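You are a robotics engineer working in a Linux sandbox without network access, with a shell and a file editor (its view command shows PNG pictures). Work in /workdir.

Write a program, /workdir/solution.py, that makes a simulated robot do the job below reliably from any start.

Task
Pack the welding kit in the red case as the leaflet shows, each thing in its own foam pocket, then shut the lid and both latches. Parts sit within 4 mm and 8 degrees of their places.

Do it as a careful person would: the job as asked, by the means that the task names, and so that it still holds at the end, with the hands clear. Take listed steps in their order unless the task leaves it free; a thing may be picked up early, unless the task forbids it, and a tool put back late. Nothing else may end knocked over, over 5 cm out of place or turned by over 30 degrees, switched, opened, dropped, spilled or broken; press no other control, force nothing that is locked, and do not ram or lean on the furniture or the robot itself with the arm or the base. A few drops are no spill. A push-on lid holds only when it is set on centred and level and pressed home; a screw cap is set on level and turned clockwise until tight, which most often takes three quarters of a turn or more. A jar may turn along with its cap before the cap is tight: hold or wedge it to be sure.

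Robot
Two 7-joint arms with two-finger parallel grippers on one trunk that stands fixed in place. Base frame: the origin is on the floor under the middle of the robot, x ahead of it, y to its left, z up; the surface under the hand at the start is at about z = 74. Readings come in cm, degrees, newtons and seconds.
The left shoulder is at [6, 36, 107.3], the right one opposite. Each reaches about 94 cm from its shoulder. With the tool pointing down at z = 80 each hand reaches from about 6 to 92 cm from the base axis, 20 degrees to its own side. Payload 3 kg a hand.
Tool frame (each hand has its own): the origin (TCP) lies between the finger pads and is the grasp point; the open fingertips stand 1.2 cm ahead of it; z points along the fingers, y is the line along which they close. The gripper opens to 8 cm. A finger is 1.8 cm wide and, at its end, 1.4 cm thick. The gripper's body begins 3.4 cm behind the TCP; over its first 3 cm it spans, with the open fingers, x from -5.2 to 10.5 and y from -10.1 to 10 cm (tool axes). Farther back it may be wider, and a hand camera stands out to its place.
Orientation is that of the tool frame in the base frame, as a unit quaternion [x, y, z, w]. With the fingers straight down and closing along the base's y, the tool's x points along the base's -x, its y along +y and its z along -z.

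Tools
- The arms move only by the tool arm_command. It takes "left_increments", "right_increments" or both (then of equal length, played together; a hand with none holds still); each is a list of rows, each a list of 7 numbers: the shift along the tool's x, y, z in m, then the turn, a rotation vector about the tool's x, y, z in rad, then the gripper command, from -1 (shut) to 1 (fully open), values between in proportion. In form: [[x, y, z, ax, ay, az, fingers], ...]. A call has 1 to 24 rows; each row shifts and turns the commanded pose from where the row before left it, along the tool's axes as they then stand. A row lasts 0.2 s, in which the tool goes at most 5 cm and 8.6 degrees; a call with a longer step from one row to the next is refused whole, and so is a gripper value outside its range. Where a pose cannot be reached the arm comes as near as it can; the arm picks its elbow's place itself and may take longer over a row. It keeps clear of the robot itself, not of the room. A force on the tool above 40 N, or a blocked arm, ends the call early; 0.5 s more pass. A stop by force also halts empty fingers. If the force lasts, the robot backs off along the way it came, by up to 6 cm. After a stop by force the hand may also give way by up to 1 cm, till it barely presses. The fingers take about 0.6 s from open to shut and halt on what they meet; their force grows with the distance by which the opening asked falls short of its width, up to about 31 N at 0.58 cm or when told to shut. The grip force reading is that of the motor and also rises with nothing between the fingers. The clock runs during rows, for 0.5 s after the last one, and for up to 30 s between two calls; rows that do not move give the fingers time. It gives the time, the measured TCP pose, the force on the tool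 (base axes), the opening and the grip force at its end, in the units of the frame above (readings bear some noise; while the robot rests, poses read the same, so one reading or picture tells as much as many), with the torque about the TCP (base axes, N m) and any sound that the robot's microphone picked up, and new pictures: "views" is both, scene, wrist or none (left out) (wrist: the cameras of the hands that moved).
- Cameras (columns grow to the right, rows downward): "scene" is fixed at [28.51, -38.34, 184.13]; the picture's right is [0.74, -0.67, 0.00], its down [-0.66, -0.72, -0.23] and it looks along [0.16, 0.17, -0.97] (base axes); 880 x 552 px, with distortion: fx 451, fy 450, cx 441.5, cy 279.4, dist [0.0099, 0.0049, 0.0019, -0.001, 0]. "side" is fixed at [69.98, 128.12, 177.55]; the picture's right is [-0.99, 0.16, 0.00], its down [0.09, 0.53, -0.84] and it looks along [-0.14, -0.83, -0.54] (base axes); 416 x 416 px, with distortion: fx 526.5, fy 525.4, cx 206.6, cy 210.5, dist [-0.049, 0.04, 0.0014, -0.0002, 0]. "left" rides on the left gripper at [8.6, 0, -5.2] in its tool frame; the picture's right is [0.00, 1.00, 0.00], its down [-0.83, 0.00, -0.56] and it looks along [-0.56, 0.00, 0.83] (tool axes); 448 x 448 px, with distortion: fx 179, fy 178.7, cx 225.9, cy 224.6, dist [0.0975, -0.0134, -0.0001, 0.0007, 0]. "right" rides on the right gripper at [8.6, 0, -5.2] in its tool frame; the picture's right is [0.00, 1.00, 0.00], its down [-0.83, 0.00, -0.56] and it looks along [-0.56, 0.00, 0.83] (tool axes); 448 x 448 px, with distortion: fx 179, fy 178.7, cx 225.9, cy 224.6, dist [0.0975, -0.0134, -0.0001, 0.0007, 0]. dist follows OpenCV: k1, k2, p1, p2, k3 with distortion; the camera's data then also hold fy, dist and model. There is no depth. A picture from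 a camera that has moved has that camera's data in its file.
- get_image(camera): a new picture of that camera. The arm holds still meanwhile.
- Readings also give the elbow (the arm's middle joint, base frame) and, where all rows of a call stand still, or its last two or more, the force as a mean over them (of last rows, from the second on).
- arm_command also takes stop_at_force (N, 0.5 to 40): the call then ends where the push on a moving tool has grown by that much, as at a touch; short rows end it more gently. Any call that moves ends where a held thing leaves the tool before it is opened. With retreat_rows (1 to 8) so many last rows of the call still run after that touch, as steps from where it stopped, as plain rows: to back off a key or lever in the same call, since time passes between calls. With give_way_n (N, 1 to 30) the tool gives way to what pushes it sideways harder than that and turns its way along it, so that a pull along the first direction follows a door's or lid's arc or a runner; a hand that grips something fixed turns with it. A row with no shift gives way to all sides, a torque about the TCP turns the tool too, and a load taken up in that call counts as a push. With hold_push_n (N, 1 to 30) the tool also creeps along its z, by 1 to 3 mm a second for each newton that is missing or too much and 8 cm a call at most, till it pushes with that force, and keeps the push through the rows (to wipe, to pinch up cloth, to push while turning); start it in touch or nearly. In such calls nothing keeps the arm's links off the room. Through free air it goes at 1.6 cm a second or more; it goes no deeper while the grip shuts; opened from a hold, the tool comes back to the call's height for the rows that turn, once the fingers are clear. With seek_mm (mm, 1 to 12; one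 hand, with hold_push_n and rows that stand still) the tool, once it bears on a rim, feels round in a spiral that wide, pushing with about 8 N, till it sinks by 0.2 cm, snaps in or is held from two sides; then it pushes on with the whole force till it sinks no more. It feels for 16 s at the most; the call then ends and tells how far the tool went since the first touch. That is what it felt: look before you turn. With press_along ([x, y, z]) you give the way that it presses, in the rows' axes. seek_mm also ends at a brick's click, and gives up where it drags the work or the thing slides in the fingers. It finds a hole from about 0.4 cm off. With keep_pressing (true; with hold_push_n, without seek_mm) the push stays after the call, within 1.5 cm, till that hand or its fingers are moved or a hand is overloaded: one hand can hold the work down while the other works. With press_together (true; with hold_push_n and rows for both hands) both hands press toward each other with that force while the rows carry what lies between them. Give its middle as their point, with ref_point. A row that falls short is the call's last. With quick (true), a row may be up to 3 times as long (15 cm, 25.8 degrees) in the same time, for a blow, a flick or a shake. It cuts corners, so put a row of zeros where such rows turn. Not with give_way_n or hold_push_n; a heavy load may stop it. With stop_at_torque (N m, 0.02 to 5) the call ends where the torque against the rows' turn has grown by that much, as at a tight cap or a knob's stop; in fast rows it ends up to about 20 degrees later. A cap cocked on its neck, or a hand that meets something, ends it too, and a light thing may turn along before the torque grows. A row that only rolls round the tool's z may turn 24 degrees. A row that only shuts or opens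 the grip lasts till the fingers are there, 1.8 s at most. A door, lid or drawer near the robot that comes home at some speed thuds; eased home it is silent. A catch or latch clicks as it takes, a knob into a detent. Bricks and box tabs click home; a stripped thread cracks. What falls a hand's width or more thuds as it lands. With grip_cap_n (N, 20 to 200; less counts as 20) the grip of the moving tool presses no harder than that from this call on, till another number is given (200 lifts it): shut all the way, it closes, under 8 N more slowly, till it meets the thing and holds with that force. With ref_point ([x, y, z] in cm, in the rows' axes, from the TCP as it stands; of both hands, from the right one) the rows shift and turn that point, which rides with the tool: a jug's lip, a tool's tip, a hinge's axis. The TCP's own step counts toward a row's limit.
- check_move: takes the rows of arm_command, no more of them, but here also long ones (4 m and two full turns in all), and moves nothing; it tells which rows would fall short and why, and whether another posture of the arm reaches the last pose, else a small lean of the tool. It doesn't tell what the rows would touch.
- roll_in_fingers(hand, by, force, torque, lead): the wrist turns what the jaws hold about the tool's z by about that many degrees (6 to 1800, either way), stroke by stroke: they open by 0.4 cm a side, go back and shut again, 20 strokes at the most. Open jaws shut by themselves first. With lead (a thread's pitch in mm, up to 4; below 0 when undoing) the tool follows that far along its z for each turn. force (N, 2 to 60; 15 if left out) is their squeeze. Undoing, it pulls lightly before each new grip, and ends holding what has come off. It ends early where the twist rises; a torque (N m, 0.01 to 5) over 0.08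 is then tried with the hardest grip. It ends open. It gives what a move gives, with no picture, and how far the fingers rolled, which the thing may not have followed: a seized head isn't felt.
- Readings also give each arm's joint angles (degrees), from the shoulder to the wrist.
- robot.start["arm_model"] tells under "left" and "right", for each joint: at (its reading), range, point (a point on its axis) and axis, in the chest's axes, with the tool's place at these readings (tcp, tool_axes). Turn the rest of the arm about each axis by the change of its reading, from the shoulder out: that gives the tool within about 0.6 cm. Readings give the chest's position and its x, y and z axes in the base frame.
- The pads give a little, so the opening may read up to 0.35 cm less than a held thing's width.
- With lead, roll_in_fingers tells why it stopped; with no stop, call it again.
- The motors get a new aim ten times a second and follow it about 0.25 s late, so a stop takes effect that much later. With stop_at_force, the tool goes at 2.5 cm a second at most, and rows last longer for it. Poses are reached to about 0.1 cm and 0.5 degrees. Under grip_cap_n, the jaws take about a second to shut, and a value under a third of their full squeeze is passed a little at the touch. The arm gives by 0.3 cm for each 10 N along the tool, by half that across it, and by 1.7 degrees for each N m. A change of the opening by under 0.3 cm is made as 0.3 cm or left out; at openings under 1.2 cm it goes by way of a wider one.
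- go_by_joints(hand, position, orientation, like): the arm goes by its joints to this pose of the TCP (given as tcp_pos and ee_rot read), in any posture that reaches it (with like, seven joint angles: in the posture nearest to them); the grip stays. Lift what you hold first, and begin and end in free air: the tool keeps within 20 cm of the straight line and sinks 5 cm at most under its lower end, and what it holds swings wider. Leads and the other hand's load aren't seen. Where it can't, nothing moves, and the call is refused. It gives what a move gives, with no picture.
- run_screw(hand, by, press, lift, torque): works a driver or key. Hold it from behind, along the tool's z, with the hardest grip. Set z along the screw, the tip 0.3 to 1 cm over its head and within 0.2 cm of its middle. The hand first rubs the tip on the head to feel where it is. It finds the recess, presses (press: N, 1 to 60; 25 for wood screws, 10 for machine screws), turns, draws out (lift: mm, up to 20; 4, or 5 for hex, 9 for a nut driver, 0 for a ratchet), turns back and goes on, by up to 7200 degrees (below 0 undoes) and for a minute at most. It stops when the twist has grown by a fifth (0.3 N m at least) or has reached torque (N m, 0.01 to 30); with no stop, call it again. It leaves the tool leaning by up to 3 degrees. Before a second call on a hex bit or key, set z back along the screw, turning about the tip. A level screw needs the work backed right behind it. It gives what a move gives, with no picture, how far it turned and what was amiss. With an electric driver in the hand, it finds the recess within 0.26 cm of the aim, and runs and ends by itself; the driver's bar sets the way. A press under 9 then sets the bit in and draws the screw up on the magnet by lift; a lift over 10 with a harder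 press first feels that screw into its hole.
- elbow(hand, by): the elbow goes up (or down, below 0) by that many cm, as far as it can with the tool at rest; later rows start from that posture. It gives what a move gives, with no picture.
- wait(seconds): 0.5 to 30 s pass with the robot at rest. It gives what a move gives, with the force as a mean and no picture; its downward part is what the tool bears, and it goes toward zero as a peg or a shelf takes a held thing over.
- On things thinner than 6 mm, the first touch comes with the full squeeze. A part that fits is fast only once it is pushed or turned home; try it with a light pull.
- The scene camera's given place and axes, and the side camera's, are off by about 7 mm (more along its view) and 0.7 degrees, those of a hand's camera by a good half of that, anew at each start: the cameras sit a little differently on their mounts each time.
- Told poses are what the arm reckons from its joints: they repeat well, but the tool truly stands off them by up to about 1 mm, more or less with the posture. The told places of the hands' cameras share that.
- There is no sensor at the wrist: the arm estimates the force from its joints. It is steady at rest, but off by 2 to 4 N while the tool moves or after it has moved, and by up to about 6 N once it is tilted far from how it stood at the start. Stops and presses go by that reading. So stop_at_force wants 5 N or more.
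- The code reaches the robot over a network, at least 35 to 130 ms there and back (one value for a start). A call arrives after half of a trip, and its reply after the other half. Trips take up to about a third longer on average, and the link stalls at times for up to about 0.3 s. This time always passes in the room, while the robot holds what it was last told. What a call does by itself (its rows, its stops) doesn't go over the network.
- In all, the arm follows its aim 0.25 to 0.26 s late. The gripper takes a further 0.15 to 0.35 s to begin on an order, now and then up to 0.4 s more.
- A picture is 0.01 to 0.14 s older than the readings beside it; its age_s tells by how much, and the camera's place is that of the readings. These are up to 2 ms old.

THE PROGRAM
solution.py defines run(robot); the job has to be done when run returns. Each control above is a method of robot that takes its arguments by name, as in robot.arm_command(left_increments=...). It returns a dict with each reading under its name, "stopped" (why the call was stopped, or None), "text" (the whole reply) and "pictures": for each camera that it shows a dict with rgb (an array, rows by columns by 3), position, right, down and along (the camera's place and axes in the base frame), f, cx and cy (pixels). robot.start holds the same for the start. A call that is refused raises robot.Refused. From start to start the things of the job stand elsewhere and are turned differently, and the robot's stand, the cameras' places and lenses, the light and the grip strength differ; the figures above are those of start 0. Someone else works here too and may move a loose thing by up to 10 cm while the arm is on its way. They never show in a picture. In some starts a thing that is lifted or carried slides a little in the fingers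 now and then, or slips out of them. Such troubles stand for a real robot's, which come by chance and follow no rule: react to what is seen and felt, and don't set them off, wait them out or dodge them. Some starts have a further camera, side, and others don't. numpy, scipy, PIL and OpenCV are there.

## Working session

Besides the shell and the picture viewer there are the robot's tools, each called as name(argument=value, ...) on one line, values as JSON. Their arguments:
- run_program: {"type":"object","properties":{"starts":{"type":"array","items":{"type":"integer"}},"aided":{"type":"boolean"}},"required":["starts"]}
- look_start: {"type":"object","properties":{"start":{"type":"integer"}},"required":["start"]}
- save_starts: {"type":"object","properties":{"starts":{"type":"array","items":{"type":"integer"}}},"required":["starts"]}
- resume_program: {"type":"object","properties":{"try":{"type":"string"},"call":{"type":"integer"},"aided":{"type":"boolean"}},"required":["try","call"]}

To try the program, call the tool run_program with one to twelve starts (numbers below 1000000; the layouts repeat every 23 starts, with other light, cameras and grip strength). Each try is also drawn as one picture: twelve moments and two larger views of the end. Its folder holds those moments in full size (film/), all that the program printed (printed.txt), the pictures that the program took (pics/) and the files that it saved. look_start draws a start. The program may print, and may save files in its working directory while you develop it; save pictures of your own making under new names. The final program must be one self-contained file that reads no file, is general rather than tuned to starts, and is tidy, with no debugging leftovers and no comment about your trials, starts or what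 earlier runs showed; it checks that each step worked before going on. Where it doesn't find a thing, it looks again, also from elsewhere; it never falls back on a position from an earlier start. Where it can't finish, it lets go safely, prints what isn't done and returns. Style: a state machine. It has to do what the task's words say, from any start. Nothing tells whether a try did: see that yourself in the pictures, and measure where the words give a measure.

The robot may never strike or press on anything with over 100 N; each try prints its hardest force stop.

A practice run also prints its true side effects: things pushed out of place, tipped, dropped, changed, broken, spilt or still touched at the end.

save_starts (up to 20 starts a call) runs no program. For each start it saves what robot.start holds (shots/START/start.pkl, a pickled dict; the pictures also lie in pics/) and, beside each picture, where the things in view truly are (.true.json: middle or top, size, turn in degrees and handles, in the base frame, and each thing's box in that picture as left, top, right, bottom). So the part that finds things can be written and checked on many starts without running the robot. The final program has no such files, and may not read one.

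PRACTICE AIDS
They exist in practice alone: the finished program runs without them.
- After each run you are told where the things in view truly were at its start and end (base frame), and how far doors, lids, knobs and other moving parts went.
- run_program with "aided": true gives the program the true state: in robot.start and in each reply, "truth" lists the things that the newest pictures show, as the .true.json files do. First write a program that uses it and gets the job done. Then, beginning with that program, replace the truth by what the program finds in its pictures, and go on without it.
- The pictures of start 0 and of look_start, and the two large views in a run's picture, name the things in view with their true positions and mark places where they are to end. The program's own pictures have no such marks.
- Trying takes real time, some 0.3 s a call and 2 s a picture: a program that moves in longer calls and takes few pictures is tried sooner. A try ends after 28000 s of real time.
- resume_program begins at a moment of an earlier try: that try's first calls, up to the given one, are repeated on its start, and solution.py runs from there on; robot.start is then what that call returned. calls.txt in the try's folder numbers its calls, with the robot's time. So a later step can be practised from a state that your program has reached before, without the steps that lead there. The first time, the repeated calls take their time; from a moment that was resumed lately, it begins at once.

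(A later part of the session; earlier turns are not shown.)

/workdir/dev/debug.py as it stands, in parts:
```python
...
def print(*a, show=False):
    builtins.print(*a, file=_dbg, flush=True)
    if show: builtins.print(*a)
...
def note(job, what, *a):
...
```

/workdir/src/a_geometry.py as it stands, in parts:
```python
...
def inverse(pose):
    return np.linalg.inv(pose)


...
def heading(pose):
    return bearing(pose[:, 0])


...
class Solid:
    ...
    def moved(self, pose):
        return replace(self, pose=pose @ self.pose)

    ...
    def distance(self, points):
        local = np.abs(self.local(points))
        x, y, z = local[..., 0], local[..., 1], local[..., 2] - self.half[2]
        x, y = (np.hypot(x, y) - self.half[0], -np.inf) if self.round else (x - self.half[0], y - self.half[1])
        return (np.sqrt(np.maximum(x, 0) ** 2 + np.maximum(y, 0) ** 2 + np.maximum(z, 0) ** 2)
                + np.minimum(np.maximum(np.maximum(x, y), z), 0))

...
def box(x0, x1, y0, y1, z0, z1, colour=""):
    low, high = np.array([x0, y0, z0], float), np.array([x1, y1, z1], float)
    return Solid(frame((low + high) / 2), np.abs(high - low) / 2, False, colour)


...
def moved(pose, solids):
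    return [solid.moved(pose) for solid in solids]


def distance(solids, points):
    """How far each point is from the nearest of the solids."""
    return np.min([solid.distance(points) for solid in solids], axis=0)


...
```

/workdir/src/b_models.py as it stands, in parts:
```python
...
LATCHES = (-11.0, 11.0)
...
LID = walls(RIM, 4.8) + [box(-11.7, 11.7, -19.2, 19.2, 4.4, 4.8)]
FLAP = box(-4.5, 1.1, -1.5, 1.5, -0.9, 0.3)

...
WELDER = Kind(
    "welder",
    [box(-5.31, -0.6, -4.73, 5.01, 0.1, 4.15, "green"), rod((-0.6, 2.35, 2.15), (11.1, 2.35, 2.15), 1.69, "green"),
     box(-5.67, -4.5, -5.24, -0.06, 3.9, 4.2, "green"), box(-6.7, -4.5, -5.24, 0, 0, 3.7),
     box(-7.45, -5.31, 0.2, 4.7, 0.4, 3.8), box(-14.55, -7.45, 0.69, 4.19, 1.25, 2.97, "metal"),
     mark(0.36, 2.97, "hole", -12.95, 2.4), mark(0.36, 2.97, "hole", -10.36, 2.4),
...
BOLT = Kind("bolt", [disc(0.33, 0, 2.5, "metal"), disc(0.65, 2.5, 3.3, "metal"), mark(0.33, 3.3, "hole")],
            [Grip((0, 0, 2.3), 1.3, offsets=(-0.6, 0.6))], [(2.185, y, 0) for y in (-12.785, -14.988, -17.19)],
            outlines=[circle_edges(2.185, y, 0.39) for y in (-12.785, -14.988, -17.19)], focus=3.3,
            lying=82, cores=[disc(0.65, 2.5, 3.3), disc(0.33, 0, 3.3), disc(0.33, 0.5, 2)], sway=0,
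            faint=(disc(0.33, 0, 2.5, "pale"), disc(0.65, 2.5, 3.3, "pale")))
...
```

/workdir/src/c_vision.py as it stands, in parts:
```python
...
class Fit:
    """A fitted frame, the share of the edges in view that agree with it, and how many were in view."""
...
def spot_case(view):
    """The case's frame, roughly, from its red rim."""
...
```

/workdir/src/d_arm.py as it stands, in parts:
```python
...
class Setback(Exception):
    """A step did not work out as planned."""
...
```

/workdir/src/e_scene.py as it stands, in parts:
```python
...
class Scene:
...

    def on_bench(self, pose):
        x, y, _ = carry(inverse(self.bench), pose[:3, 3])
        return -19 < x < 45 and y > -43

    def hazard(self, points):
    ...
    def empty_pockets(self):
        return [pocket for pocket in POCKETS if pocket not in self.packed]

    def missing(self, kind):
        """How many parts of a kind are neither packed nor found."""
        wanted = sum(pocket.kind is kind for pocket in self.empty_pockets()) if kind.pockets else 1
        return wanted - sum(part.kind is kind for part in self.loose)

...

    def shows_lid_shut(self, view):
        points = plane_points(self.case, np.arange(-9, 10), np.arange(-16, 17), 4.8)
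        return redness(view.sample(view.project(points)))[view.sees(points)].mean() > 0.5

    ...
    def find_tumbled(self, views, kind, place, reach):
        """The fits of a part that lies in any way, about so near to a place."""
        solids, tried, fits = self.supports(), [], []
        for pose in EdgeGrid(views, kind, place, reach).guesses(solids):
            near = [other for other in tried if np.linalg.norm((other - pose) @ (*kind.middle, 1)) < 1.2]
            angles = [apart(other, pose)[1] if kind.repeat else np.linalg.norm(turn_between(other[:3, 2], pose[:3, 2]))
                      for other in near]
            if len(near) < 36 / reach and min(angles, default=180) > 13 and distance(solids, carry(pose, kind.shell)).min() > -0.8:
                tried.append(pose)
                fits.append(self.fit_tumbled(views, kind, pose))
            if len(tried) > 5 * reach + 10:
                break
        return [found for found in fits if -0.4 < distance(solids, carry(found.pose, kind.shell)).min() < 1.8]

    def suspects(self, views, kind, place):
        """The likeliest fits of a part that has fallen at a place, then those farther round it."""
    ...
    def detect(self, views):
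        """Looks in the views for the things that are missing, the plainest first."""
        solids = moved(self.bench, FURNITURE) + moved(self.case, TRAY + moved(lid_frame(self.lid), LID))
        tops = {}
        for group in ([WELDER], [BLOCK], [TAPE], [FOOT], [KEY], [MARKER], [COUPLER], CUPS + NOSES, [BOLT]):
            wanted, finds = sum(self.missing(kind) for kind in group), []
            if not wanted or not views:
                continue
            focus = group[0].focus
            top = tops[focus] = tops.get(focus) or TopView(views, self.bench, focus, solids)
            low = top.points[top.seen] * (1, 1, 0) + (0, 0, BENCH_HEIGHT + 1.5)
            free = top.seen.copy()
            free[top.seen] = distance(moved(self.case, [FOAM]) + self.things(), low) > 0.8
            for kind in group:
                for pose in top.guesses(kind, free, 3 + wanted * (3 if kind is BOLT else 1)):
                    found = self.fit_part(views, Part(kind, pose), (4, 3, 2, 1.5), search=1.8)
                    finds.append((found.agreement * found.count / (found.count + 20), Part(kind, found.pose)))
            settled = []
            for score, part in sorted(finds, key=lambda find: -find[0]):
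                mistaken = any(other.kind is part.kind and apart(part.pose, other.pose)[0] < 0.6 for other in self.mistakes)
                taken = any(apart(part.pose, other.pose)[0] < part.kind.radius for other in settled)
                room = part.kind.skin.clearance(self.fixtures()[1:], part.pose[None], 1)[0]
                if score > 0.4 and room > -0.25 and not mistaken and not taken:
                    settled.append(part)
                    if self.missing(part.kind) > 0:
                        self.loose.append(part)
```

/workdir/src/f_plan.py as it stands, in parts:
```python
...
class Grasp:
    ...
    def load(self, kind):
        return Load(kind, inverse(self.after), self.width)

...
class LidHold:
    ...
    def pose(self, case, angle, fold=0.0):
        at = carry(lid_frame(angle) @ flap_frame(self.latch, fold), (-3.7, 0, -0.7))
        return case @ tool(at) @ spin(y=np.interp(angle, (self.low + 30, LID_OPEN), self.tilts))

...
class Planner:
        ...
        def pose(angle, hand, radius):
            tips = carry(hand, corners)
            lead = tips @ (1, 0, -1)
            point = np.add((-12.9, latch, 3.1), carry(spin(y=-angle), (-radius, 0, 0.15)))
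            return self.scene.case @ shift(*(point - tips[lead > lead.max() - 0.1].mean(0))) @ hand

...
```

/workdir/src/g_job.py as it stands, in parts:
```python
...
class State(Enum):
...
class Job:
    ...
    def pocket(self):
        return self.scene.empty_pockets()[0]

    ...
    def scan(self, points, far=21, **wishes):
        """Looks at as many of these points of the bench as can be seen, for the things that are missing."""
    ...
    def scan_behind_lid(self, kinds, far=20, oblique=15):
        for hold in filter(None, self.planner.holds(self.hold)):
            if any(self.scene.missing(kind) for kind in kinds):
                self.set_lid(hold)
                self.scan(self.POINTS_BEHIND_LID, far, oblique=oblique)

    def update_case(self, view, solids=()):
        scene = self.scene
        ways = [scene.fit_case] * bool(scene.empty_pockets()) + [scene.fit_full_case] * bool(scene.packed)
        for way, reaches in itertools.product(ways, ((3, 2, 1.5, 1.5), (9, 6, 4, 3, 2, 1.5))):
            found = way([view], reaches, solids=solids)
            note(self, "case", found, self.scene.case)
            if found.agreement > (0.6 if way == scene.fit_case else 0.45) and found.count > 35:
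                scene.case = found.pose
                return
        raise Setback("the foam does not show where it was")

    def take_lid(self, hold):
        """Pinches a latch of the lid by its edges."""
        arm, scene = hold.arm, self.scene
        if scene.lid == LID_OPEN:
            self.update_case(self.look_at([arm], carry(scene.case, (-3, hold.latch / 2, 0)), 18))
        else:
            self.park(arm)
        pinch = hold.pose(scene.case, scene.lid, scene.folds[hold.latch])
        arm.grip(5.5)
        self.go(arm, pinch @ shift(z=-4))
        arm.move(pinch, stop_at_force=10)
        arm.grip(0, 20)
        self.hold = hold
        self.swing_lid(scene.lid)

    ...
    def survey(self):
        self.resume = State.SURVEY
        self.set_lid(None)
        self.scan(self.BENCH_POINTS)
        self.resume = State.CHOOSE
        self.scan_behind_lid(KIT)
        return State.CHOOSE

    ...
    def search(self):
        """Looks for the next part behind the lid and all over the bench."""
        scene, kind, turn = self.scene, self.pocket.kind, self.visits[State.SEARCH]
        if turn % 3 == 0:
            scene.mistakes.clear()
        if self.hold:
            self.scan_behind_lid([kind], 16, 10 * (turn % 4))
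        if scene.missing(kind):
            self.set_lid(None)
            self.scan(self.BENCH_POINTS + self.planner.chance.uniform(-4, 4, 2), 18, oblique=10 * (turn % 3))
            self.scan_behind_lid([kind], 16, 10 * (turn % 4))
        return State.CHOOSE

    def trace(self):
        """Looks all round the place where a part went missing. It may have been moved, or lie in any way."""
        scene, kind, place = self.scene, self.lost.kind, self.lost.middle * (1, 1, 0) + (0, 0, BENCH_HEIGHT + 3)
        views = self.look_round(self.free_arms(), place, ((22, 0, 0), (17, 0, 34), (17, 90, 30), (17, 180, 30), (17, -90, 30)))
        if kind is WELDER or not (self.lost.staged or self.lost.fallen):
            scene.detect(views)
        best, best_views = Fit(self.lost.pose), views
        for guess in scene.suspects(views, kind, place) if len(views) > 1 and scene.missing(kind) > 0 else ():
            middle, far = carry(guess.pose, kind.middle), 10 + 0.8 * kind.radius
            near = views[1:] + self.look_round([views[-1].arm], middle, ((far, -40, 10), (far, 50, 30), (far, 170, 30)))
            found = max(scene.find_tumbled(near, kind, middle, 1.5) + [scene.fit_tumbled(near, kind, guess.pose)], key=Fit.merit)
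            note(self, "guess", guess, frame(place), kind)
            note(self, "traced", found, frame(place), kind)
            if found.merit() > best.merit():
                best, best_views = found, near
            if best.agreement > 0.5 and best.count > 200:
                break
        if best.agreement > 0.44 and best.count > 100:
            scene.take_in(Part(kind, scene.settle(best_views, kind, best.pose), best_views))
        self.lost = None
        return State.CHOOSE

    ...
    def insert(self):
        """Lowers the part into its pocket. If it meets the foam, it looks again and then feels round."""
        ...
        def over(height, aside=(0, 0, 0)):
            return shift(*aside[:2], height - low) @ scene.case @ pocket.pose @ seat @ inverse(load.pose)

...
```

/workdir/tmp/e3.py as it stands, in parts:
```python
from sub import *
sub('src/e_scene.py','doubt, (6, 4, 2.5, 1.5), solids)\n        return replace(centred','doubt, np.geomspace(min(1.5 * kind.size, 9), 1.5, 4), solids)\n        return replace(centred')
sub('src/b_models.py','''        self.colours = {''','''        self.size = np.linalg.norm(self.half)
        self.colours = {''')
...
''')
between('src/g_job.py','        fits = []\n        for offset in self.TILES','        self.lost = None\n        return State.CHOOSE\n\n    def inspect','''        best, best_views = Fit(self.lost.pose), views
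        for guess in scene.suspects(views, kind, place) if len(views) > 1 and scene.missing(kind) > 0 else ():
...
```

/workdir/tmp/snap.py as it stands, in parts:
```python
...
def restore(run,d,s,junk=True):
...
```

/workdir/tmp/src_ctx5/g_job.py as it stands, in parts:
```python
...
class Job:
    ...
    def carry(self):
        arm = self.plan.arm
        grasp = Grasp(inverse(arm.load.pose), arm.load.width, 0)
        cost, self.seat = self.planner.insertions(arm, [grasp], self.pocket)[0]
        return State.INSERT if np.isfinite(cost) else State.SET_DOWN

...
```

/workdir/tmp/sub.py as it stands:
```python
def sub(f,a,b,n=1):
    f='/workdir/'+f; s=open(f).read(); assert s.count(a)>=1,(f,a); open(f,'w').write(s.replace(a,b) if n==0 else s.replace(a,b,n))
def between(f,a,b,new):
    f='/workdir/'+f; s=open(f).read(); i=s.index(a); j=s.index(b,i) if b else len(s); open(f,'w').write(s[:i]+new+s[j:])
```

```bash
cd /workdir; cat > tmp/e1.py <<'E'
import sys; sys.path.insert(0,'tmp')
from sub import *
between('src/g_job.py','    def update_case(self, view, solids=()):','    def take_lid(self, hold):','''    def update_case(self, view, solids=()):
        before = self.scene.case
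        found = self.scene.follow_case(view, solids)
        note(self, "case", found or Fit(before), before)
        if not found:
            raise Setback("the foam does not show where it was")

''')
sub('src/e_scene.py','''    def shows_lid_shut(self, view):''','''    def follow_case(self, view, solids=()):
        """Fits the case's frame anew, near where it was or else where its rim shows. Gives the fit if it is good."""
        known = self.case
        ways = [(self.fit_case, 0.6)] * bool(self.empty_pockets()) + [(self.fit_full_case, 0.45)] * bool(self.packed)
        for moved_far in (False, True):
            self.case = spot_case(view) if moved_far else known
            for (way, bar), reaches in itertools.product(ways, ((3, 2, 1.5, 1.5), (9, 6, 4, 3, 2, 1.5))):
                found = way([view], reaches, solids=solids)
                if found.agreement > bar + 0.1 * moved_far and found.count > 35:
                    self.case = found.pose
                    return found
        self.case = known
        return None

    def shows_lid_shut(self, view):''')
sub('src/b_models.py','''FLAP = box(''','''KEEPERS = [box(-12.3, -11.7, latch - 1.4, latch + 1.4, 0.1, 0.8) for latch in LATCHES]
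FLAP = box(''')
sub('src/e_scene.py','''    def on_bench(self, pose):
        x, y, _ = carry(inverse(self.bench), pose[:3, 3])
        return -19 < x < 45 and y > -43
''','''    def on_bench(self, pose, margin=2.6):
        x, y, _ = carry(inverse(self.bench), pose[:3, 3])
        return -21.6 + margin < x < 47.6 - margin and y > -45.7 + margin
''')
sub('src/e_scene.py','''        return [found for found in fits if -0.4 < distance(solids, carry(found.pose, kind.shell)).min() < 1.8]
''','''        return [found for found in fits if -0.4 < distance(solids, carry(found.pose, kind.shell)).min() < 1.8
                and distance(moved(self.case, KEEPERS), carry(found.pose, kind.middle)) > 0.9]
''')
sub('src/e_scene.py','''                if score > 0.4 and room > -0.25 and not mistaken and not taken:
''','''                fits_there = room > (0.3 if part.kind is BOLT else -0.25) and self.on_bench(part.pose, 0.3)
                if score > 0.4 and fits_there and not mistaken and not taken:
''')
sub('src/g_job.py','''        self.scan(self.BENCH_POINTS)
''','''        self.scan(self.BENCH_POINTS)
        if self.scene.missing(BOLT):
            self.scan(np.add(self.BENCH_POINTS, (3, -4)), 18)
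''')
sub('src/g_job.py','''        """Looks for the next part behind the lid and all over the bench."""
        scene, kind, turn = self.scene, self.pocket.kind, self.visits[State.SEARCH]
''','''        """Looks for the next part behind the lid and all over the bench. If it was seen before, it may have fallen over."""
        scene, kind, turn = self.scene, self.pocket.kind, self.visits[State.SEARCH]
        seen = [part for part in scene.mistakes if part.kind is kind]
''')
sub('src/g_job.py','''            self.scan_behind_lid([kind], 16, 10 * (turn % 4))
        return State.CHOOSE
''','''            self.scan_behind_lid([kind], 16, 10 * (turn % 4))
        if scene.missing(kind) and seen:
            self.lost = replace(seen[-turn % len(seen)], staged=True)
        return State.CHOOSE
''')
sub('src/g_job.py','''        if kind is WELDER or not (self.lost.staged or self.lost.fallen):
            scene.detect(views)
        best, best_views = Fit(self.lost.pose), views
        for guess in scene.suspects(views, kind, place) if len(views) > 1 and scene.missing(kind) > 0 else ():
''','''        handled = self.lost.staged or self.lost.fallen
        if kind is WELDER or not handled:
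            scene.detect(views)
        best, best_views = Fit(self.lost.pose), views
        for guess in scene.suspects(views, kind, place) if handled and len(views) > 1 and scene.missing(kind) > 0 else ():
''')
E
python tmp/e1.py; grep -n "on_bench" src/*.py; ./build.sh dev/debug.py; cd tmp; cat > t74.py <<'E'
import sys; sys.path.insert(0,'/workdir/tmp')
from snap import *
for run in ('026_start24','026_start29'):
    d,vs=load(run); s=[s for s in d['snaps'] if s['state']=='RECOVER'][-1]
    out=restore(run,d,s); sc=[o for o in out if isinstance(o,S.Scene)][0] if isinstance(out,tuple) else out.scene
    f=sc.follow_case(vs[-1]); print(f and (f.agreement,f.count,S.heading(f.pose),f.pose[:3,3]))
E
python t74.py; cat snap.py
```

```text
src/e_scene.py:56:    def on_bench(self, pose, margin=2.6):
src/e_scene.py:233:                fits_there = room > (0.3 if part.kind is BOLT else -0.25) and self.on_bench(part.pose, 0.3)
src/f_plan.py:458:                if rooms.min() > rooms[0] - 0.1 and self.scene.on_bench(poses[-1]):
(np.float64(0.9998257534424891), 415, np.float64(-11.625774719517207), array([ 50.5, -13.2,  76.2]))
(np.float64(0.999910336916549), 414, np.float64(-11.8629745147603), array([54.5, -2.8, 76.1]))
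from why import *
KINDS={k.name:k for k in S.KIT+[S.BLOCK]}
def restore(run,d,s,junk=True):
    k=int(run.split('start')[1])%23; r=R(); r.start=pickle.load(open(f'/workdir/shots/{k}/start.pkl','rb')); arms=[S.Arm(r,'right'),S.Arm(r,'left')]
    sc=S.Scene(s['case']); sc.bench=s['bench']; sc.lid=s['lid']; sc.folds=dict(s['folds'])
    sc.loose=[S.Part(KINDS[n],p,staged=st) for n,p,st in s['loose'] if n in KINDS]
    if junk: sc.loose+=[S.Part(S.Kind('junk',[S.disc(2,0,4)],[],[]),p) for n,p,st in s['loose'] if n=='junk']
    sc.packed={S.POCKETS[i]:p for i,p in s['packed'].items()}
    for a,(p,q,w) in zip(arms,s['arms']): a.pose=a.aim=p; a.angles=q; a.width=a.opening=w
    arms[0].make_way(s['bench'][1,3])
    return sc,arms,S.Planner(sc,arms)
def snaps(run):
    d=pickle.load(open(f'/workdir/runs/{run}/log.pkl','rb')); return d,d['snaps']
def contacts(arm,solids,case,n=3):
    m,r=arm.links(arm.angles[None]); res=[]
    for s in solids:
        dd=s.distance(m[0])-r; res.append((dd.min(),f'link{dd.argmin()}',s))
        for nm,b in zip(('fing','palm','cam','wrist'),(S.fingers(arm.width),S.PALM,S.CAMERA_BODY,S.WRIST)): res.append((s.distance(S.carry(arm.pose,S.cloud(b,.7))).min(),nm,s))
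    return ' | '.join(f"{d:.1f} {nm}/{S.carry(S.inverse(case),s.pose[:3,3]).round().astype(int)}" for d,nm,s in sorted(res,key=lambda x:x[0])[:n])
```

```bash
cd /workdir; awk '/\[10[0-9][0-9]s/,/\[1200s|\[12[0-9][0-9]s/' runs/026_start44/debug.txt | cut -c1-210 | head -50; cat runs/026_start44/printed.txt | head; ls runs/026_start44/film
```

```text
[1012s cpu110 call517] CHECK 
   #107 check 0.88 n46 d[ 0.04  0.01 -0.04] r[-0.2  1.6 -0.1] z75.46 t2
[1012s cpu111 call518] CHOOSE 
[1012s cpu111 call518] INSPECT stand foot [24.4 30.4] left yaw-26 slant22 skew0 open3.2 lid105.0 direct 
   #108 inspect 1.00 n52 d[-0.04  0.05 -0.  ] r[-0.  -0.  -0.3] z73.98 t0
[1026s cpu111 call526] PICK stand foot [24.3 30.4] left yaw-27 slant22 skew0 open3.2 lid105.0 direct 
   #109 hover 0.94 n116 d[ 0.02 -0.    0.02] r[ 0.  -0.  -0.1] z74.01 t0
   #109 last 0.95 n64 d[ 0.06 -0.02 -0.  ] r[ 0.  0. -0.] z74.00 t0
      call531 arm_command [] stopped in row 12 (left hand): the force on the tool changed by as much as was asked; the commanded pose now lies on the row's line, as far along as the tool got
PICK: the left arm did not get through (stopped in row 12 (left hand): the force on the tool changed by as much as was asked; the commanded pose now lies on the row's line, as far along as the tool got)
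[1038s cpu111 call531] RECOVER 
   #110 case 1.00 n262 d[ 0.05 -0.02 -0.03] r[-0.   0.  -0.2] z76.18 t0
[1053s cpu112 call540] CHOOSE woodenblo(-11,38,0) standfoot(24,30,153) standfoot(12,38,91) key(16,34,15)
[1053s cpu112 call540] INSPECT stand foot [24.4 30.4] left yaw-27 slant22 skew0 open3.2 lid105.0 direct 
   #111 inspect 0.98 n52 d[-0.   -0.02 -0.  ] r[-0.  -0.   0.2] z74.00 t0
[1066s cpu113 call548] PICK stand foot [24.4 30.4] left yaw-26 slant22 skew0 open3.2 lid105.0 direct 
   #112 hover 0.95 n116 d[ 0.02 -0.   -0.01] r[ 0.  -0.  -0.2] z73.99 t0
   #112 last 0.97 n64 d[ 0.04 -0.01 -0.  ] r[ 0.   0.  -0.1] z73.99 t0
      call553 arm_command [] stopped in row 11 (left hand): the force on the tool changed by as much as was asked; the commanded pose now lies on the row's line, as far along as the tool got
PICK: the left arm did not get through (stopped in row 11 (left hand): the force on the tool changed by as much as was asked; the commanded pose now lies on the row's line, as far along as the tool got)
[1078s cpu113 call553] RECOVER 
   #113 case 1.00 n262 d[-0.02 -0.   -0.01] r[-0.  -0.   0.1] z76.17 t0
[1092s cpu113 call561] CHOOSE woodenblo(-11,38,0) standfoot(24,30,153) standfoot(12,38,91) key(16,34,15)
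[1092s cpu114 call561] INSPECT stand foot [24.4 30.4] left yaw-27 slant22 skew0 open3.2 lid105.0 direct 
   #114 inspect 0.97 n52 d[-0.05 -0.   -0.  ] r[0.  0.  0.2] z73.99 t0
[1105s cpu114 call568] PICK stand foot [24.3 30.4] left yaw-26 slant22 skew0 open3.2 lid105.0 direct 
   #115 hover 0.92 n116 d[ 0.03 -0.    0.02] r[ 0.  -0.  -0.1] z74.01 t0
   #115 last 0.97 n64 d[ 0.07 -0.02 -0.  ] r[ 0.   0.  -0.1] z74.00 t0
      call573 arm_command [] stopped in row 11 (left hand): the force on the tool changed by as much as was asked; the commanded pose now lies on the row's line, as far along as the tool got
PICK: the left arm did not get through (stopped in row 11 (left hand): the force on the tool changed by as much as was asked; the commanded pose now lies on the row's line, as far along as the tool got)
[1116s cpu114 call573] RECOVER 
   #116 case 1.00 n262 d[-0.01 -0.04  0.05] r[-0.   0.  -0.1] z76.21 t0
[1130s cpu115 call581] CHOOSE woodenblo(-11,38,0) standfoot(24,30,153) standfoot(12,38,91) key(16,34,15)
[1130s cpu115 call581] INSPECT stand foot [24.4 30.4] left yaw-27 slant8 skew0 open3.2 lid105.0 direct 
   #117 inspect 0.99 n52 d[ 0.01  0.04 -0.  ] r[-0.   0.   0.1] z74.00 t0
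[1144s cpu115 call589] PICK stand foot [24.4 30.4] left yaw-26 slant8 skew0 open3.2 lid105.0 direct 
   #118 hover 0.97 n116 d[ 0.01 -0.   -0.01] r[ 0.  0. -0.] z73.99 t0
   #118 last 0.97 n64 d[ 0.03 -0.01 -0.  ] r[0. 0. 0.] z73.99 t0
   #119 load 0.94 n44 d[0.01 0.01 0.02] r[ 0.   0.  -0.1]
[1158s cpu116 call597] INSERT 
   #120 load 0.83 n44 d[0. 0. 0.] r[-0.  0. -0.]
   #120 case 1.00 n174 d[ 0.04 -0.06  0.  ] r[ 0.   0.  -0.2] z76.22 t0
      call611 arm_command [] stopped in row 19 (left hand): the force on the tool changed by as much as was asked; the commanded pose now lies on the row's line, as far along as the tool got
   down d[-0.01  0.01 -0.  ] r[0.1 0.  0.2] F[0.4 1.2 0.4] w1.92 q[ 44.  50.   3.  88.   6.  36. -48.] (True, np.float64(0.0))
[1189s cpu116 call613] CHECK 
   #121 check 0.99 n56 d[-0.01 -0.02 -0.09] r[ 0.7 -0.   0.2] z75.13 t1
[1190s cpu117 call614] CHOOSE 
[1190s cpu117 call614] INSPECT stand foot [11.6 38. ] left yaw-89 slant0 skew0 open3.2 lid105.0 direct 
   #122 inspect 1.00 n46 d[-0.03  0.06 -0.  ] r[ 0.   0.  -0.3] z73.99 t0
[1200s cpu118 call619] PICK stand foot [11.6 38.1] left yaw-89 slant0 skew0 open3.2 lid105.0 direct 
00_0s.png
01_37s.png
02_89s.png
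03_157s.png
04_225s.png
05_356s.png
06_491s.png
07_752s.png
08_881s.png
09_1035s.png
10_1274s.png
11_1433s.png
```

```bash
cd /workdir; cat src/f_plan.py | sed -n 1,330p
```

```text
# ---------------------------------------------------------------------------- planning

TILTS = (0, -8, 8, -15, 15, -22, 22, -28, 28, -34, 34, -40, 40, 46, 52, 58)
BODY_CORNERS, FINGER_CORNERS = cloud(PALM + CAMERA_BODY + WRIST, 20), cloud(fingers(0), 20)


@dataclass(eq=False)
class Grasp:
    """The tool's frame in a part's, before the fingers close and after. A plain one is fit for packing."""
    before: np.ndarray
    after: np.ndarray
    width: float
    span: float
    cost: float = 0.0
    lift: float = 0.5
    rise: float = 4.5
    flat: float = 0.0
    plain: bool = True

    def load(self, kind):
        return Load(kind, inverse(self.after), self.width)

    def way(self, pose):
        """The poses by which the tool leaves a part at a pose: up, then back along itself or flatter."""
        at = pose @ self.before
        lifted = shift(z=self.lift) @ at
        return [at, lifted, shift(*(-self.flat * unit(at[:2, 2]))) @ lifted @ shift(z=self.rise / at[2, 2])]


@lru_cache(None)
def tilted_tool(tilt, sink):
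    """A tilted tool with its tips at height 0, centred on their lowest stretch; and how long that is."""
    pad = np.array([(x, 0, z) for x in np.linspace(-0.9, 0.9, 19) for z in np.linspace(-1.2, FINGERTIP, 25)])
    tilted = tool((0, 0, 0)) @ spin(y=tilt)
    x, _, z = carry(tilted, pad).T
    sunk = x[z < z.min() + sink]
    return shift(-(sunk.min() + sunk.max()) / 2, 0, -z.min()) @ tilted, np.ptp(sunk)


@lru_cache(None)
def grasps(kind):
    """All the ways to take a part of this kind, the best first."""
    result = []
    for grip, tilt in itertools.product(kind.grips, TILTS):
        tilted, sunk = tilted_tool(tilt, min(1.3, kind.height - grip.at[2]))
        variants = ([(0, 0, 0)] + [(skew, 0, 0) for skew in grip.skews] + [(0, lean, 0) for lean in grip.leans]
                    + [(0, 0, offset) for offset in grip.offsets])
        for skew, lean, offset in variants:
            span = (grip.width + sunk * abs(np.sin(np.radians(skew)))) / np.cos(np.radians(skew))
            rise = max(0.0, (span / 2 + 2) * abs(np.sin(np.radians(lean))) + 0.2 - grip.at[2])
            cost = (0.08 * (abs(tilt) + abs(skew)) + 0.3 * abs(lean) + 6 * abs(offset) + 0.6 * np.hypot(*grip.at[:2])
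                    + 3 * max(0.0, grip.at[2] + 1.2 - kind.height))
            for yaw in grip.yaws if span + 0.6 < FULL_OPENING else ():
                before, after = (frame(np.add(grip.at, (0, 0, rise)), (0, 0, yaw + off))
                                 @ frame((offset, 0, 0), (lean, 0, 0)) @ tilted for off in (skew, 0))
                if not skew or distance(kind.solids, carry(before, cloud(fingers(span + 0.6), 0.5))).min() > 0.05:
                    grasp = Grasp(before, after, grip.width, span, cost + 3 * bool(yaw % 15), 1.6 if skew else 0.5,
                                  plain=abs(tilt) <= 28 and not (skew or lean or offset or yaw % 15))
                    result += [grasp] + [replace(grasp, cost=grasp.cost + 1, rise=2.3 - grasp.lift, flat=flat, plain=False)
                                         for flat in (0, 2.5) if tilt >= 15]
    return sorted(result, key=lambda grasp: grasp.cost)


@lru_cache(None)
def presses(kind):
    """All the ways to press on a part of this kind with the shut fingers."""
    result = []
    for top, yaw, tilt in itertools.product(kind.tops, range(0, 360, 15), (0, 15, 28, 40, 46, 52)):
        pose = frame(np.subtract(top, (0, 0, 0.2)), (0, 0, yaw)) @ tilted_tool(tilt, 0.05)[0]
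        result.append(Grasp(pose, pose, 0, 0, 0.08 * tilt + 0.4 * np.hypot(*top[:2]), 0.8, 0.2, tilt / 25, False))
    return result


def rests(load):
    """The ways to set a load down, the best first: a cost, how many regrasps follow, and its direction that is up."""
    kind = load.kind
    sways = [sway for sway in (0, -7, 7, -14, 14, -20, 20) if abs(sway) <= kind.sway]
    ups = np.vstack([kind.ups @ (spin(y=sway) @ load.pose)[:3, :3].T for sway in sways])
    lowest = np.minimum((BODY_CORNERS @ ups.T).min(0) - 0.3, (FINGER_CORNERS @ ups.T).min(0))
    clear = (lowest > (carry(load.pose, kind.shell) @ ups.T).min(0) + 0.1) & (ups[:, 2] < -0.47) & (np.abs(ups[:, 1]) < 0.3)
    ways = [(25 * regrasps + 0.4 * abs(sway), regrasps, up) for (sway, regrasps), up
            in zip(itertools.product(sways, (0, 1, 1, 2, 2, 2)), ups @ load.pose[:3, :3])]
    return sorted(itertools.compress(ways, clear), key=lambda way: way[0])


def tumbled_grasps(kind, pose, most=2):
    """The ways to take a part that lies in any way, after which at most so many regrasps stand it up."""
    result = []
    for core in moved(pose, kind.cores):
        shell = core.shell(0.3)
        for (normal, section), sink in itertools.product(core.sections(), (1.2, 0.8, 0.5, 0.3)):
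            rise, tips = np.degrees(np.arcsin(np.clip(normal[2], -1, 1))), section[:, 2].max() - sink
            middle = section[section[:, 2] > tips].mean(0)
            for lean in {0, int(np.clip(rise, -12, 12))} if abs(rise) < (20 if core.round else 46) else ():
                across = frame(middle, (0, 0, bearing(normal) - 90)) @ spin(x=lean)
                aligned = frame(middle, turn_between(normal, across[:3, 1])) @ shift(*-middle) @ pose
                if not kind.repeat:
                    by_ends = abs(normal @ pose[:3, 2]) > 0.5
                    aligned = aligned @ spin(z=bearing(aligned[2]) if by_ends else bearing(normal @ pose[:3, :3]) - 90)
                cost = (0.25 * abs(rise - lean) + 0.3 * abs(lean) + 5 * (1.2 - sink)
                        + 0.6 * np.linalg.norm(middle - carry(pose, kind.middle)))
                for tilt, offset in [*zip(TILTS, itertools.repeat(0)), *itertools.product((0, -15, 15, 28), (-0.55, 0.55))]:
                    at = across @ shift(offset, 0, tips - middle[2]) @ tilted_tool(tilt, sink)[0]
                    result.append(Grasp(inverse(pose) @ at, inverse(aligned) @ at, np.ptp(shell @ normal),
                                        np.ptp(shell @ across[:3, 1]), cost + 0.08 * abs(tilt) + 6 * abs(offset), 1.8, plain=False))
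    rooms = Arm.hand_room(np.array([grasp.before for grasp in result]), kind.solids, [grasp.span + 0.6 for grasp in result])
    ways = [(grasp, rests(grasp.load(kind))) for grasp in itertools.compress(result, rooms > 0.05)]
    return sorted((replace(grasp, cost=grasp.cost + rest[0][0]) for grasp, rest in ways if rest and rest[0][1] <= most),
                  key=lambda grasp: grasp.cost)


def grasps_of(part):
    return tumbled_grasps(part.kind, part.pose) if part.fallen else grasps(part.kind)


def plain_grasps(kind):
    return [grasp for grasp in grasps(kind) if grasp.plain]


def held(load):
    """The grasp in which a load is."""
    return Grasp(inverse(load.pose), inverse(load.pose), load.width, load.width)


@dataclass(frozen=True)
class LidHold:
    """An arm holds the lid by a latch's lip, with a tilt that changes from low to open.

    The flap folds as the lid is raised and unfolds as it is lowered, so that it twists less in the fingers.
    """
    arm: Arm
    latch: float
    tilts: tuple
    low: float
    FOLD, UPRIGHT = 35, 12

    def pose(self, case, angle, fold=0.0):
        at = carry(lid_frame(angle) @ flap_frame(self.latch, fold), (-3.7, 0, -0.7))
        return case @ tool(at) @ spin(y=np.interp(angle, (self.low + 30, LID_OPEN), self.tilts))

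    def swing(self, start, end, fold, step=2.5):
        """The lid's angles and the flap's folds on the way from start to end."""
        angles = np.linspace(start, end, int(abs(end - start) / step) + 2)
        return list(zip(angles, np.clip(fold + angles - start, 0, self.FOLD)))

    def unfolding(self, case):
        """The poses through which the shut fingertips stand the open lid's flap upright."""
        hinge = (lid_frame(LID_OPEN) @ flap_frame(self.latch, 0))[:3, 3]
        arc = [carry(spin(y=angle), (-4.4, 0, 0)) - (0, 0, 1) for angle in np.linspace(10, 83, 8)]
        return [case @ tool(hinge + corner) @ spin(y=self.tilts[1]) @ shift(0.9, 0, -FINGERTIP)
                for corner in [(-5.2, 0, 7), (-5.2, 0, 0), *arc, (-3, 0, 7)]]

    @property
    def firm(self):
        return abs(self.arm.width - 3.0) < 0.4


@dataclass
class Pick:
    """A planned pick. With a pull, the shut fingers only press on the part and draw it that far."""
    arm: Arm
    part: Part
    grasp: Grasp
    opening: float
    hold: LidHold = None
    direct: bool = False
    pull: np.ndarray = None


class Router:
    """Finds the postures through which an arm can swing, as it is now, without touching."""

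    LEVERS = np.array([1.1, 1.1, 0.9, 0.8, 0.35, 0.35, 0.18])
    WANTED, LEAST = 0.9, 0.45

    def __init__(self, arm, solids, hazard, chance):
        self.arm, self.solids, self.hazard, self.chance = arm, solids, hazard, chance

    def room(self, angles, enough=1.2):
        arm = self.arm
        return arm.room_in(np.array(angles), self.solids, max(arm.opening, arm.width), arm.load, enough)

    def lengths(self, a, b):
        return np.linalg.norm((a - b) * self.LEVERS, axis=-1)

    def route(self, goal):
        """The stops on the way to the goal, as poses and postures."""
        (end,), (reachable,) = self.arm.postures([goal])
        reachable = reachable and self.room([end])[0] > -0.1
        path = reachable and self.connect(self.arm.angles, end)
        for height in (11, 24) if self.arm.load else (24,):
            if reachable and not path:
                out, back = self.escape(self.arm.angles, height), self.escape(end, height)
                middle = self.connect(out[-1], back[-1])
                path = middle and self.shorten(out[:-1] + middle + back[-2::-1])
        if not path:
            raise NoWay(f"the {self.arm.side} arm has no clear way")
        legs = [np.abs(b - a).max() / 25 if self.arm.load else self.lengths(a, b) / 45 for a, b in zip(path, path[1:])]
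        stops = np.vstack([np.linspace(a, b, 2 + int(count))[1:] for a, b, count in zip(path, path[1:], legs)])
        return list(zip([*self.arm.chain(stops)[2][:-1], goal], stops))

    def clear(self, a, b, rooms, wanted):
        """Whether a leg keeps the wanted room, or near its ends about the rooms that they have."""
        gone = np.linspace(0, self.lengths(a, b), 3 + int(self.lengths(a, b) / 1.2))
        needed = [np.maximum(room - 0.15, np.minimum(0.1, room - 0.15 + 0.1 * way))
                  for room, way in zip(rooms, (gone, gone[::-1]))]
        return (self.room(np.linspace(a, b, len(gone))) >= np.minimum(wanted, np.min(needed, 0))).all()

    def vias(self, ends):
        """Poses above and behind the ends of a way and, for a load, on the level round about."""
        vias = [pose @ shift(z=-back) for pose in ends for back in (7, 15)]
        vias += [shift(*(-back * unit(pose[:2, 2])), up) @ pose for pose in ends for back, up in ((4, 0), (8, 2), (14, 7))]
        for pose, facing, up, back in itertools.product(ends, ends, (4, 10, 20), (0, 14)):
            vias.append(shift(*(pose[:3, 3] - facing[:3, 3] + (-back, 0, up))) @ facing)
        if self.arm.load:
            start, end = (ends @ self.arm.load.pose)[:, :3, 3]
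            spots = plane_points(shift(*end[:2]), *[np.arange(-64, 65, 8)] * 2, max(start[2], end[2])).reshape(-1, 3)
            detours = cdist(spots, [start, end]).sum(1) - np.linalg.norm(end - start)
            for spot in spots[(detours < 22) & (self.hazard(spots) < 2)]:
                vias += [shift(*(spot - start)) @ ends[0], shift(*(spot - end)) @ ends[1]]
        return vias

    def costs(self, nodes):
        """The cost of each leg: its length and, for a load, the harm that a fall on it would do."""
        costs = self.lengths(nodes[:, None], nodes) + 4
        if self.arm.load:
            a, b = np.triu_indices(len(nodes), 1)
            ways = np.linspace(nodes[a], nodes[b], 6).reshape(-1, 7)
            places = (self.arm.chain(ways)[2] @ self.arm.load.pose)[:, :3, 3].reshape(6, -1, 3)
            harm = self.hazard((places[1:] + places[:-1]) / 2) * np.linalg.norm(np.diff(places, axis=0), axis=-1)
            costs[a, b] = costs[b, a] = costs[a, b] + harm.sum(0)
        return costs

    def connect(self, start, end):
        """The cheapest clear path from one posture to another; legs are checked as they are needed."""
        angles, reachable = self.arm.postures(self.vias(self.arm.chain(np.array([start, end]))[2]))
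        nodes = np.vstack([start, end, angles[reachable & (self.room(angles) > 0.5)]])
        rooms, costs, checked = self.room(nodes), self.costs(nodes), set()
        for _ in range(150 + len(nodes)):
            before, path = dijkstra(costs, indices=1, return_predecessors=True)[1], [0]
            if before[0] < 0:
                break
            while path[-1] != 1:
                path.append(before[path[-1]])
            for a, b in set(zip(path, path[1:])) - checked:
                if not self.clear(nodes[a], nodes[b], rooms[[a, b]], self.WANTED):
                    costs[a, b] = costs[b, a] = 0
                    break
                checked.add((a, b))
            else:
                return list(nodes[path])
        return None

    def random_steps(self, angles):
        """For each posture a short step of the joints that shifts and turns the tool about a few axes."""
        shape = (len(angles), 6)
        twists = self.chance.uniform(-1, 1, shape) * (self.chance.random(shape) < 0.55) * (3.5, 3.5, 3.5, 6, 6, 10)
        return (twists[:, None] @ np.linalg.pinv(self.arm.slopes(angles)[1], 0.02))[:, 0]

    def escape(self, start, height):
        """Short steps from a posture out into the open: through roomy ones, upward, and away from those tried."""
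        arm = self.arm
        nodes, parents, rooms, tried = start[None], [0], self.room([start]), np.zeros((0, 7))
        heights, crowding = arm.chain(nodes)[2][:, 2, 3], np.zeros(1)

        def nearness(a, b):
            return np.exp(-(self.lengths(a[:, None], b) / 3) ** 2).sum(1)

        for _ in range(300):
            order = np.argsort(0.12 * crowding - np.minimum(rooms, 1.4) - 0.2 * heights)
            if heights[order[0]] > max(heights[0] + height / 3, BENCH_HEIGHT + height) and rooms[order[0]] > 1.3:
                break
            sources = np.resize(order[:3], 45)
            steps = self.random_steps(nodes[sources])
            ends, halfway = nodes[sources] + steps, nodes[sources] + steps / 2
            found = self.room(np.vstack([ends, halfway]), 1.4).reshape(2, -1).min(0)
            good = (found > np.minimum(self.LEAST, rooms[sources] - 0.01)) & arm.in_range(ends, 3)
            crowding += nearness(nodes, nodes[order[:3]])
            tried = np.vstack([tried, nodes[order[:3]]])
            if good.any():
                nodes, parents = np.vstack([nodes, ends[good]]), parents + list(sources[good])
                rooms, heights = np.r_[rooms, found[good]], np.r_[heights, arm.chain(ends[good])[2][:, 2, 3]]
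                crowding = np.r_[crowding, nearness(ends[good], tried)]
        path = [order[0]]
        while path[-1]:
            path.append(parents[path[-1]])
        return list(nodes[path[::-1]])

    def shorten(self, path):
        """Leaves out the stops that can be cut off with hardly less room."""
        rooms, kept = self.room(path), [0]
        while kept[-1] < len(path) - 1:
            a = kept[-1]
            kept.append(next((b for b in range(len(path) - 1, a + 1, -1) if self.clear(
                path[a], path[b], rooms[[a, b]], min(self.WANTED, rooms[a + 1:b].min() - 0.05))), a + 1))
        return [path[k] for k in kept]


class Planner:
    """Finds routes, viewpoints, grasps and resting places that the arms can take without touching."""

    PLACE_HOVER = 4.3
    RELEASE = 0.4

    def __init__(self, scene, arms):
        self.scene, self.arms = scene, arms
        self.chance = np.random.default_rng(0)
        self.whim = 0.0

    def other(self, arm):
        return self.arms[arm is self.arms[0]]

    def jitter(self, count):
        """Random costs, so that a step that has failed is planned differently."""
        return self.whim * self.chance.random(count)

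    def obstacles(self, arm, hold=None, without=None, lid=LID_OPEN):
        """What is in an arm's way while the other one holds the lid, or is parked with the lid at that angle."""
        other = self.other(arm)
        pose = hold.pose(self.scene.case, hold.low) if hold else other.parking
        return self.scene.fixtures(hold.low if hold else lid) + self.scene.things(without) + other.solids(pose)

    def obstacles_now(self, arm):
        return self.scene.fixtures() + self.scene.things() + self.other(arm).solids()

    def route(self, arm, goal):
        """A way that also stays above any small thing that has not been seen yet."""
        bench, *solids = self.obstacles_now(arm)
```

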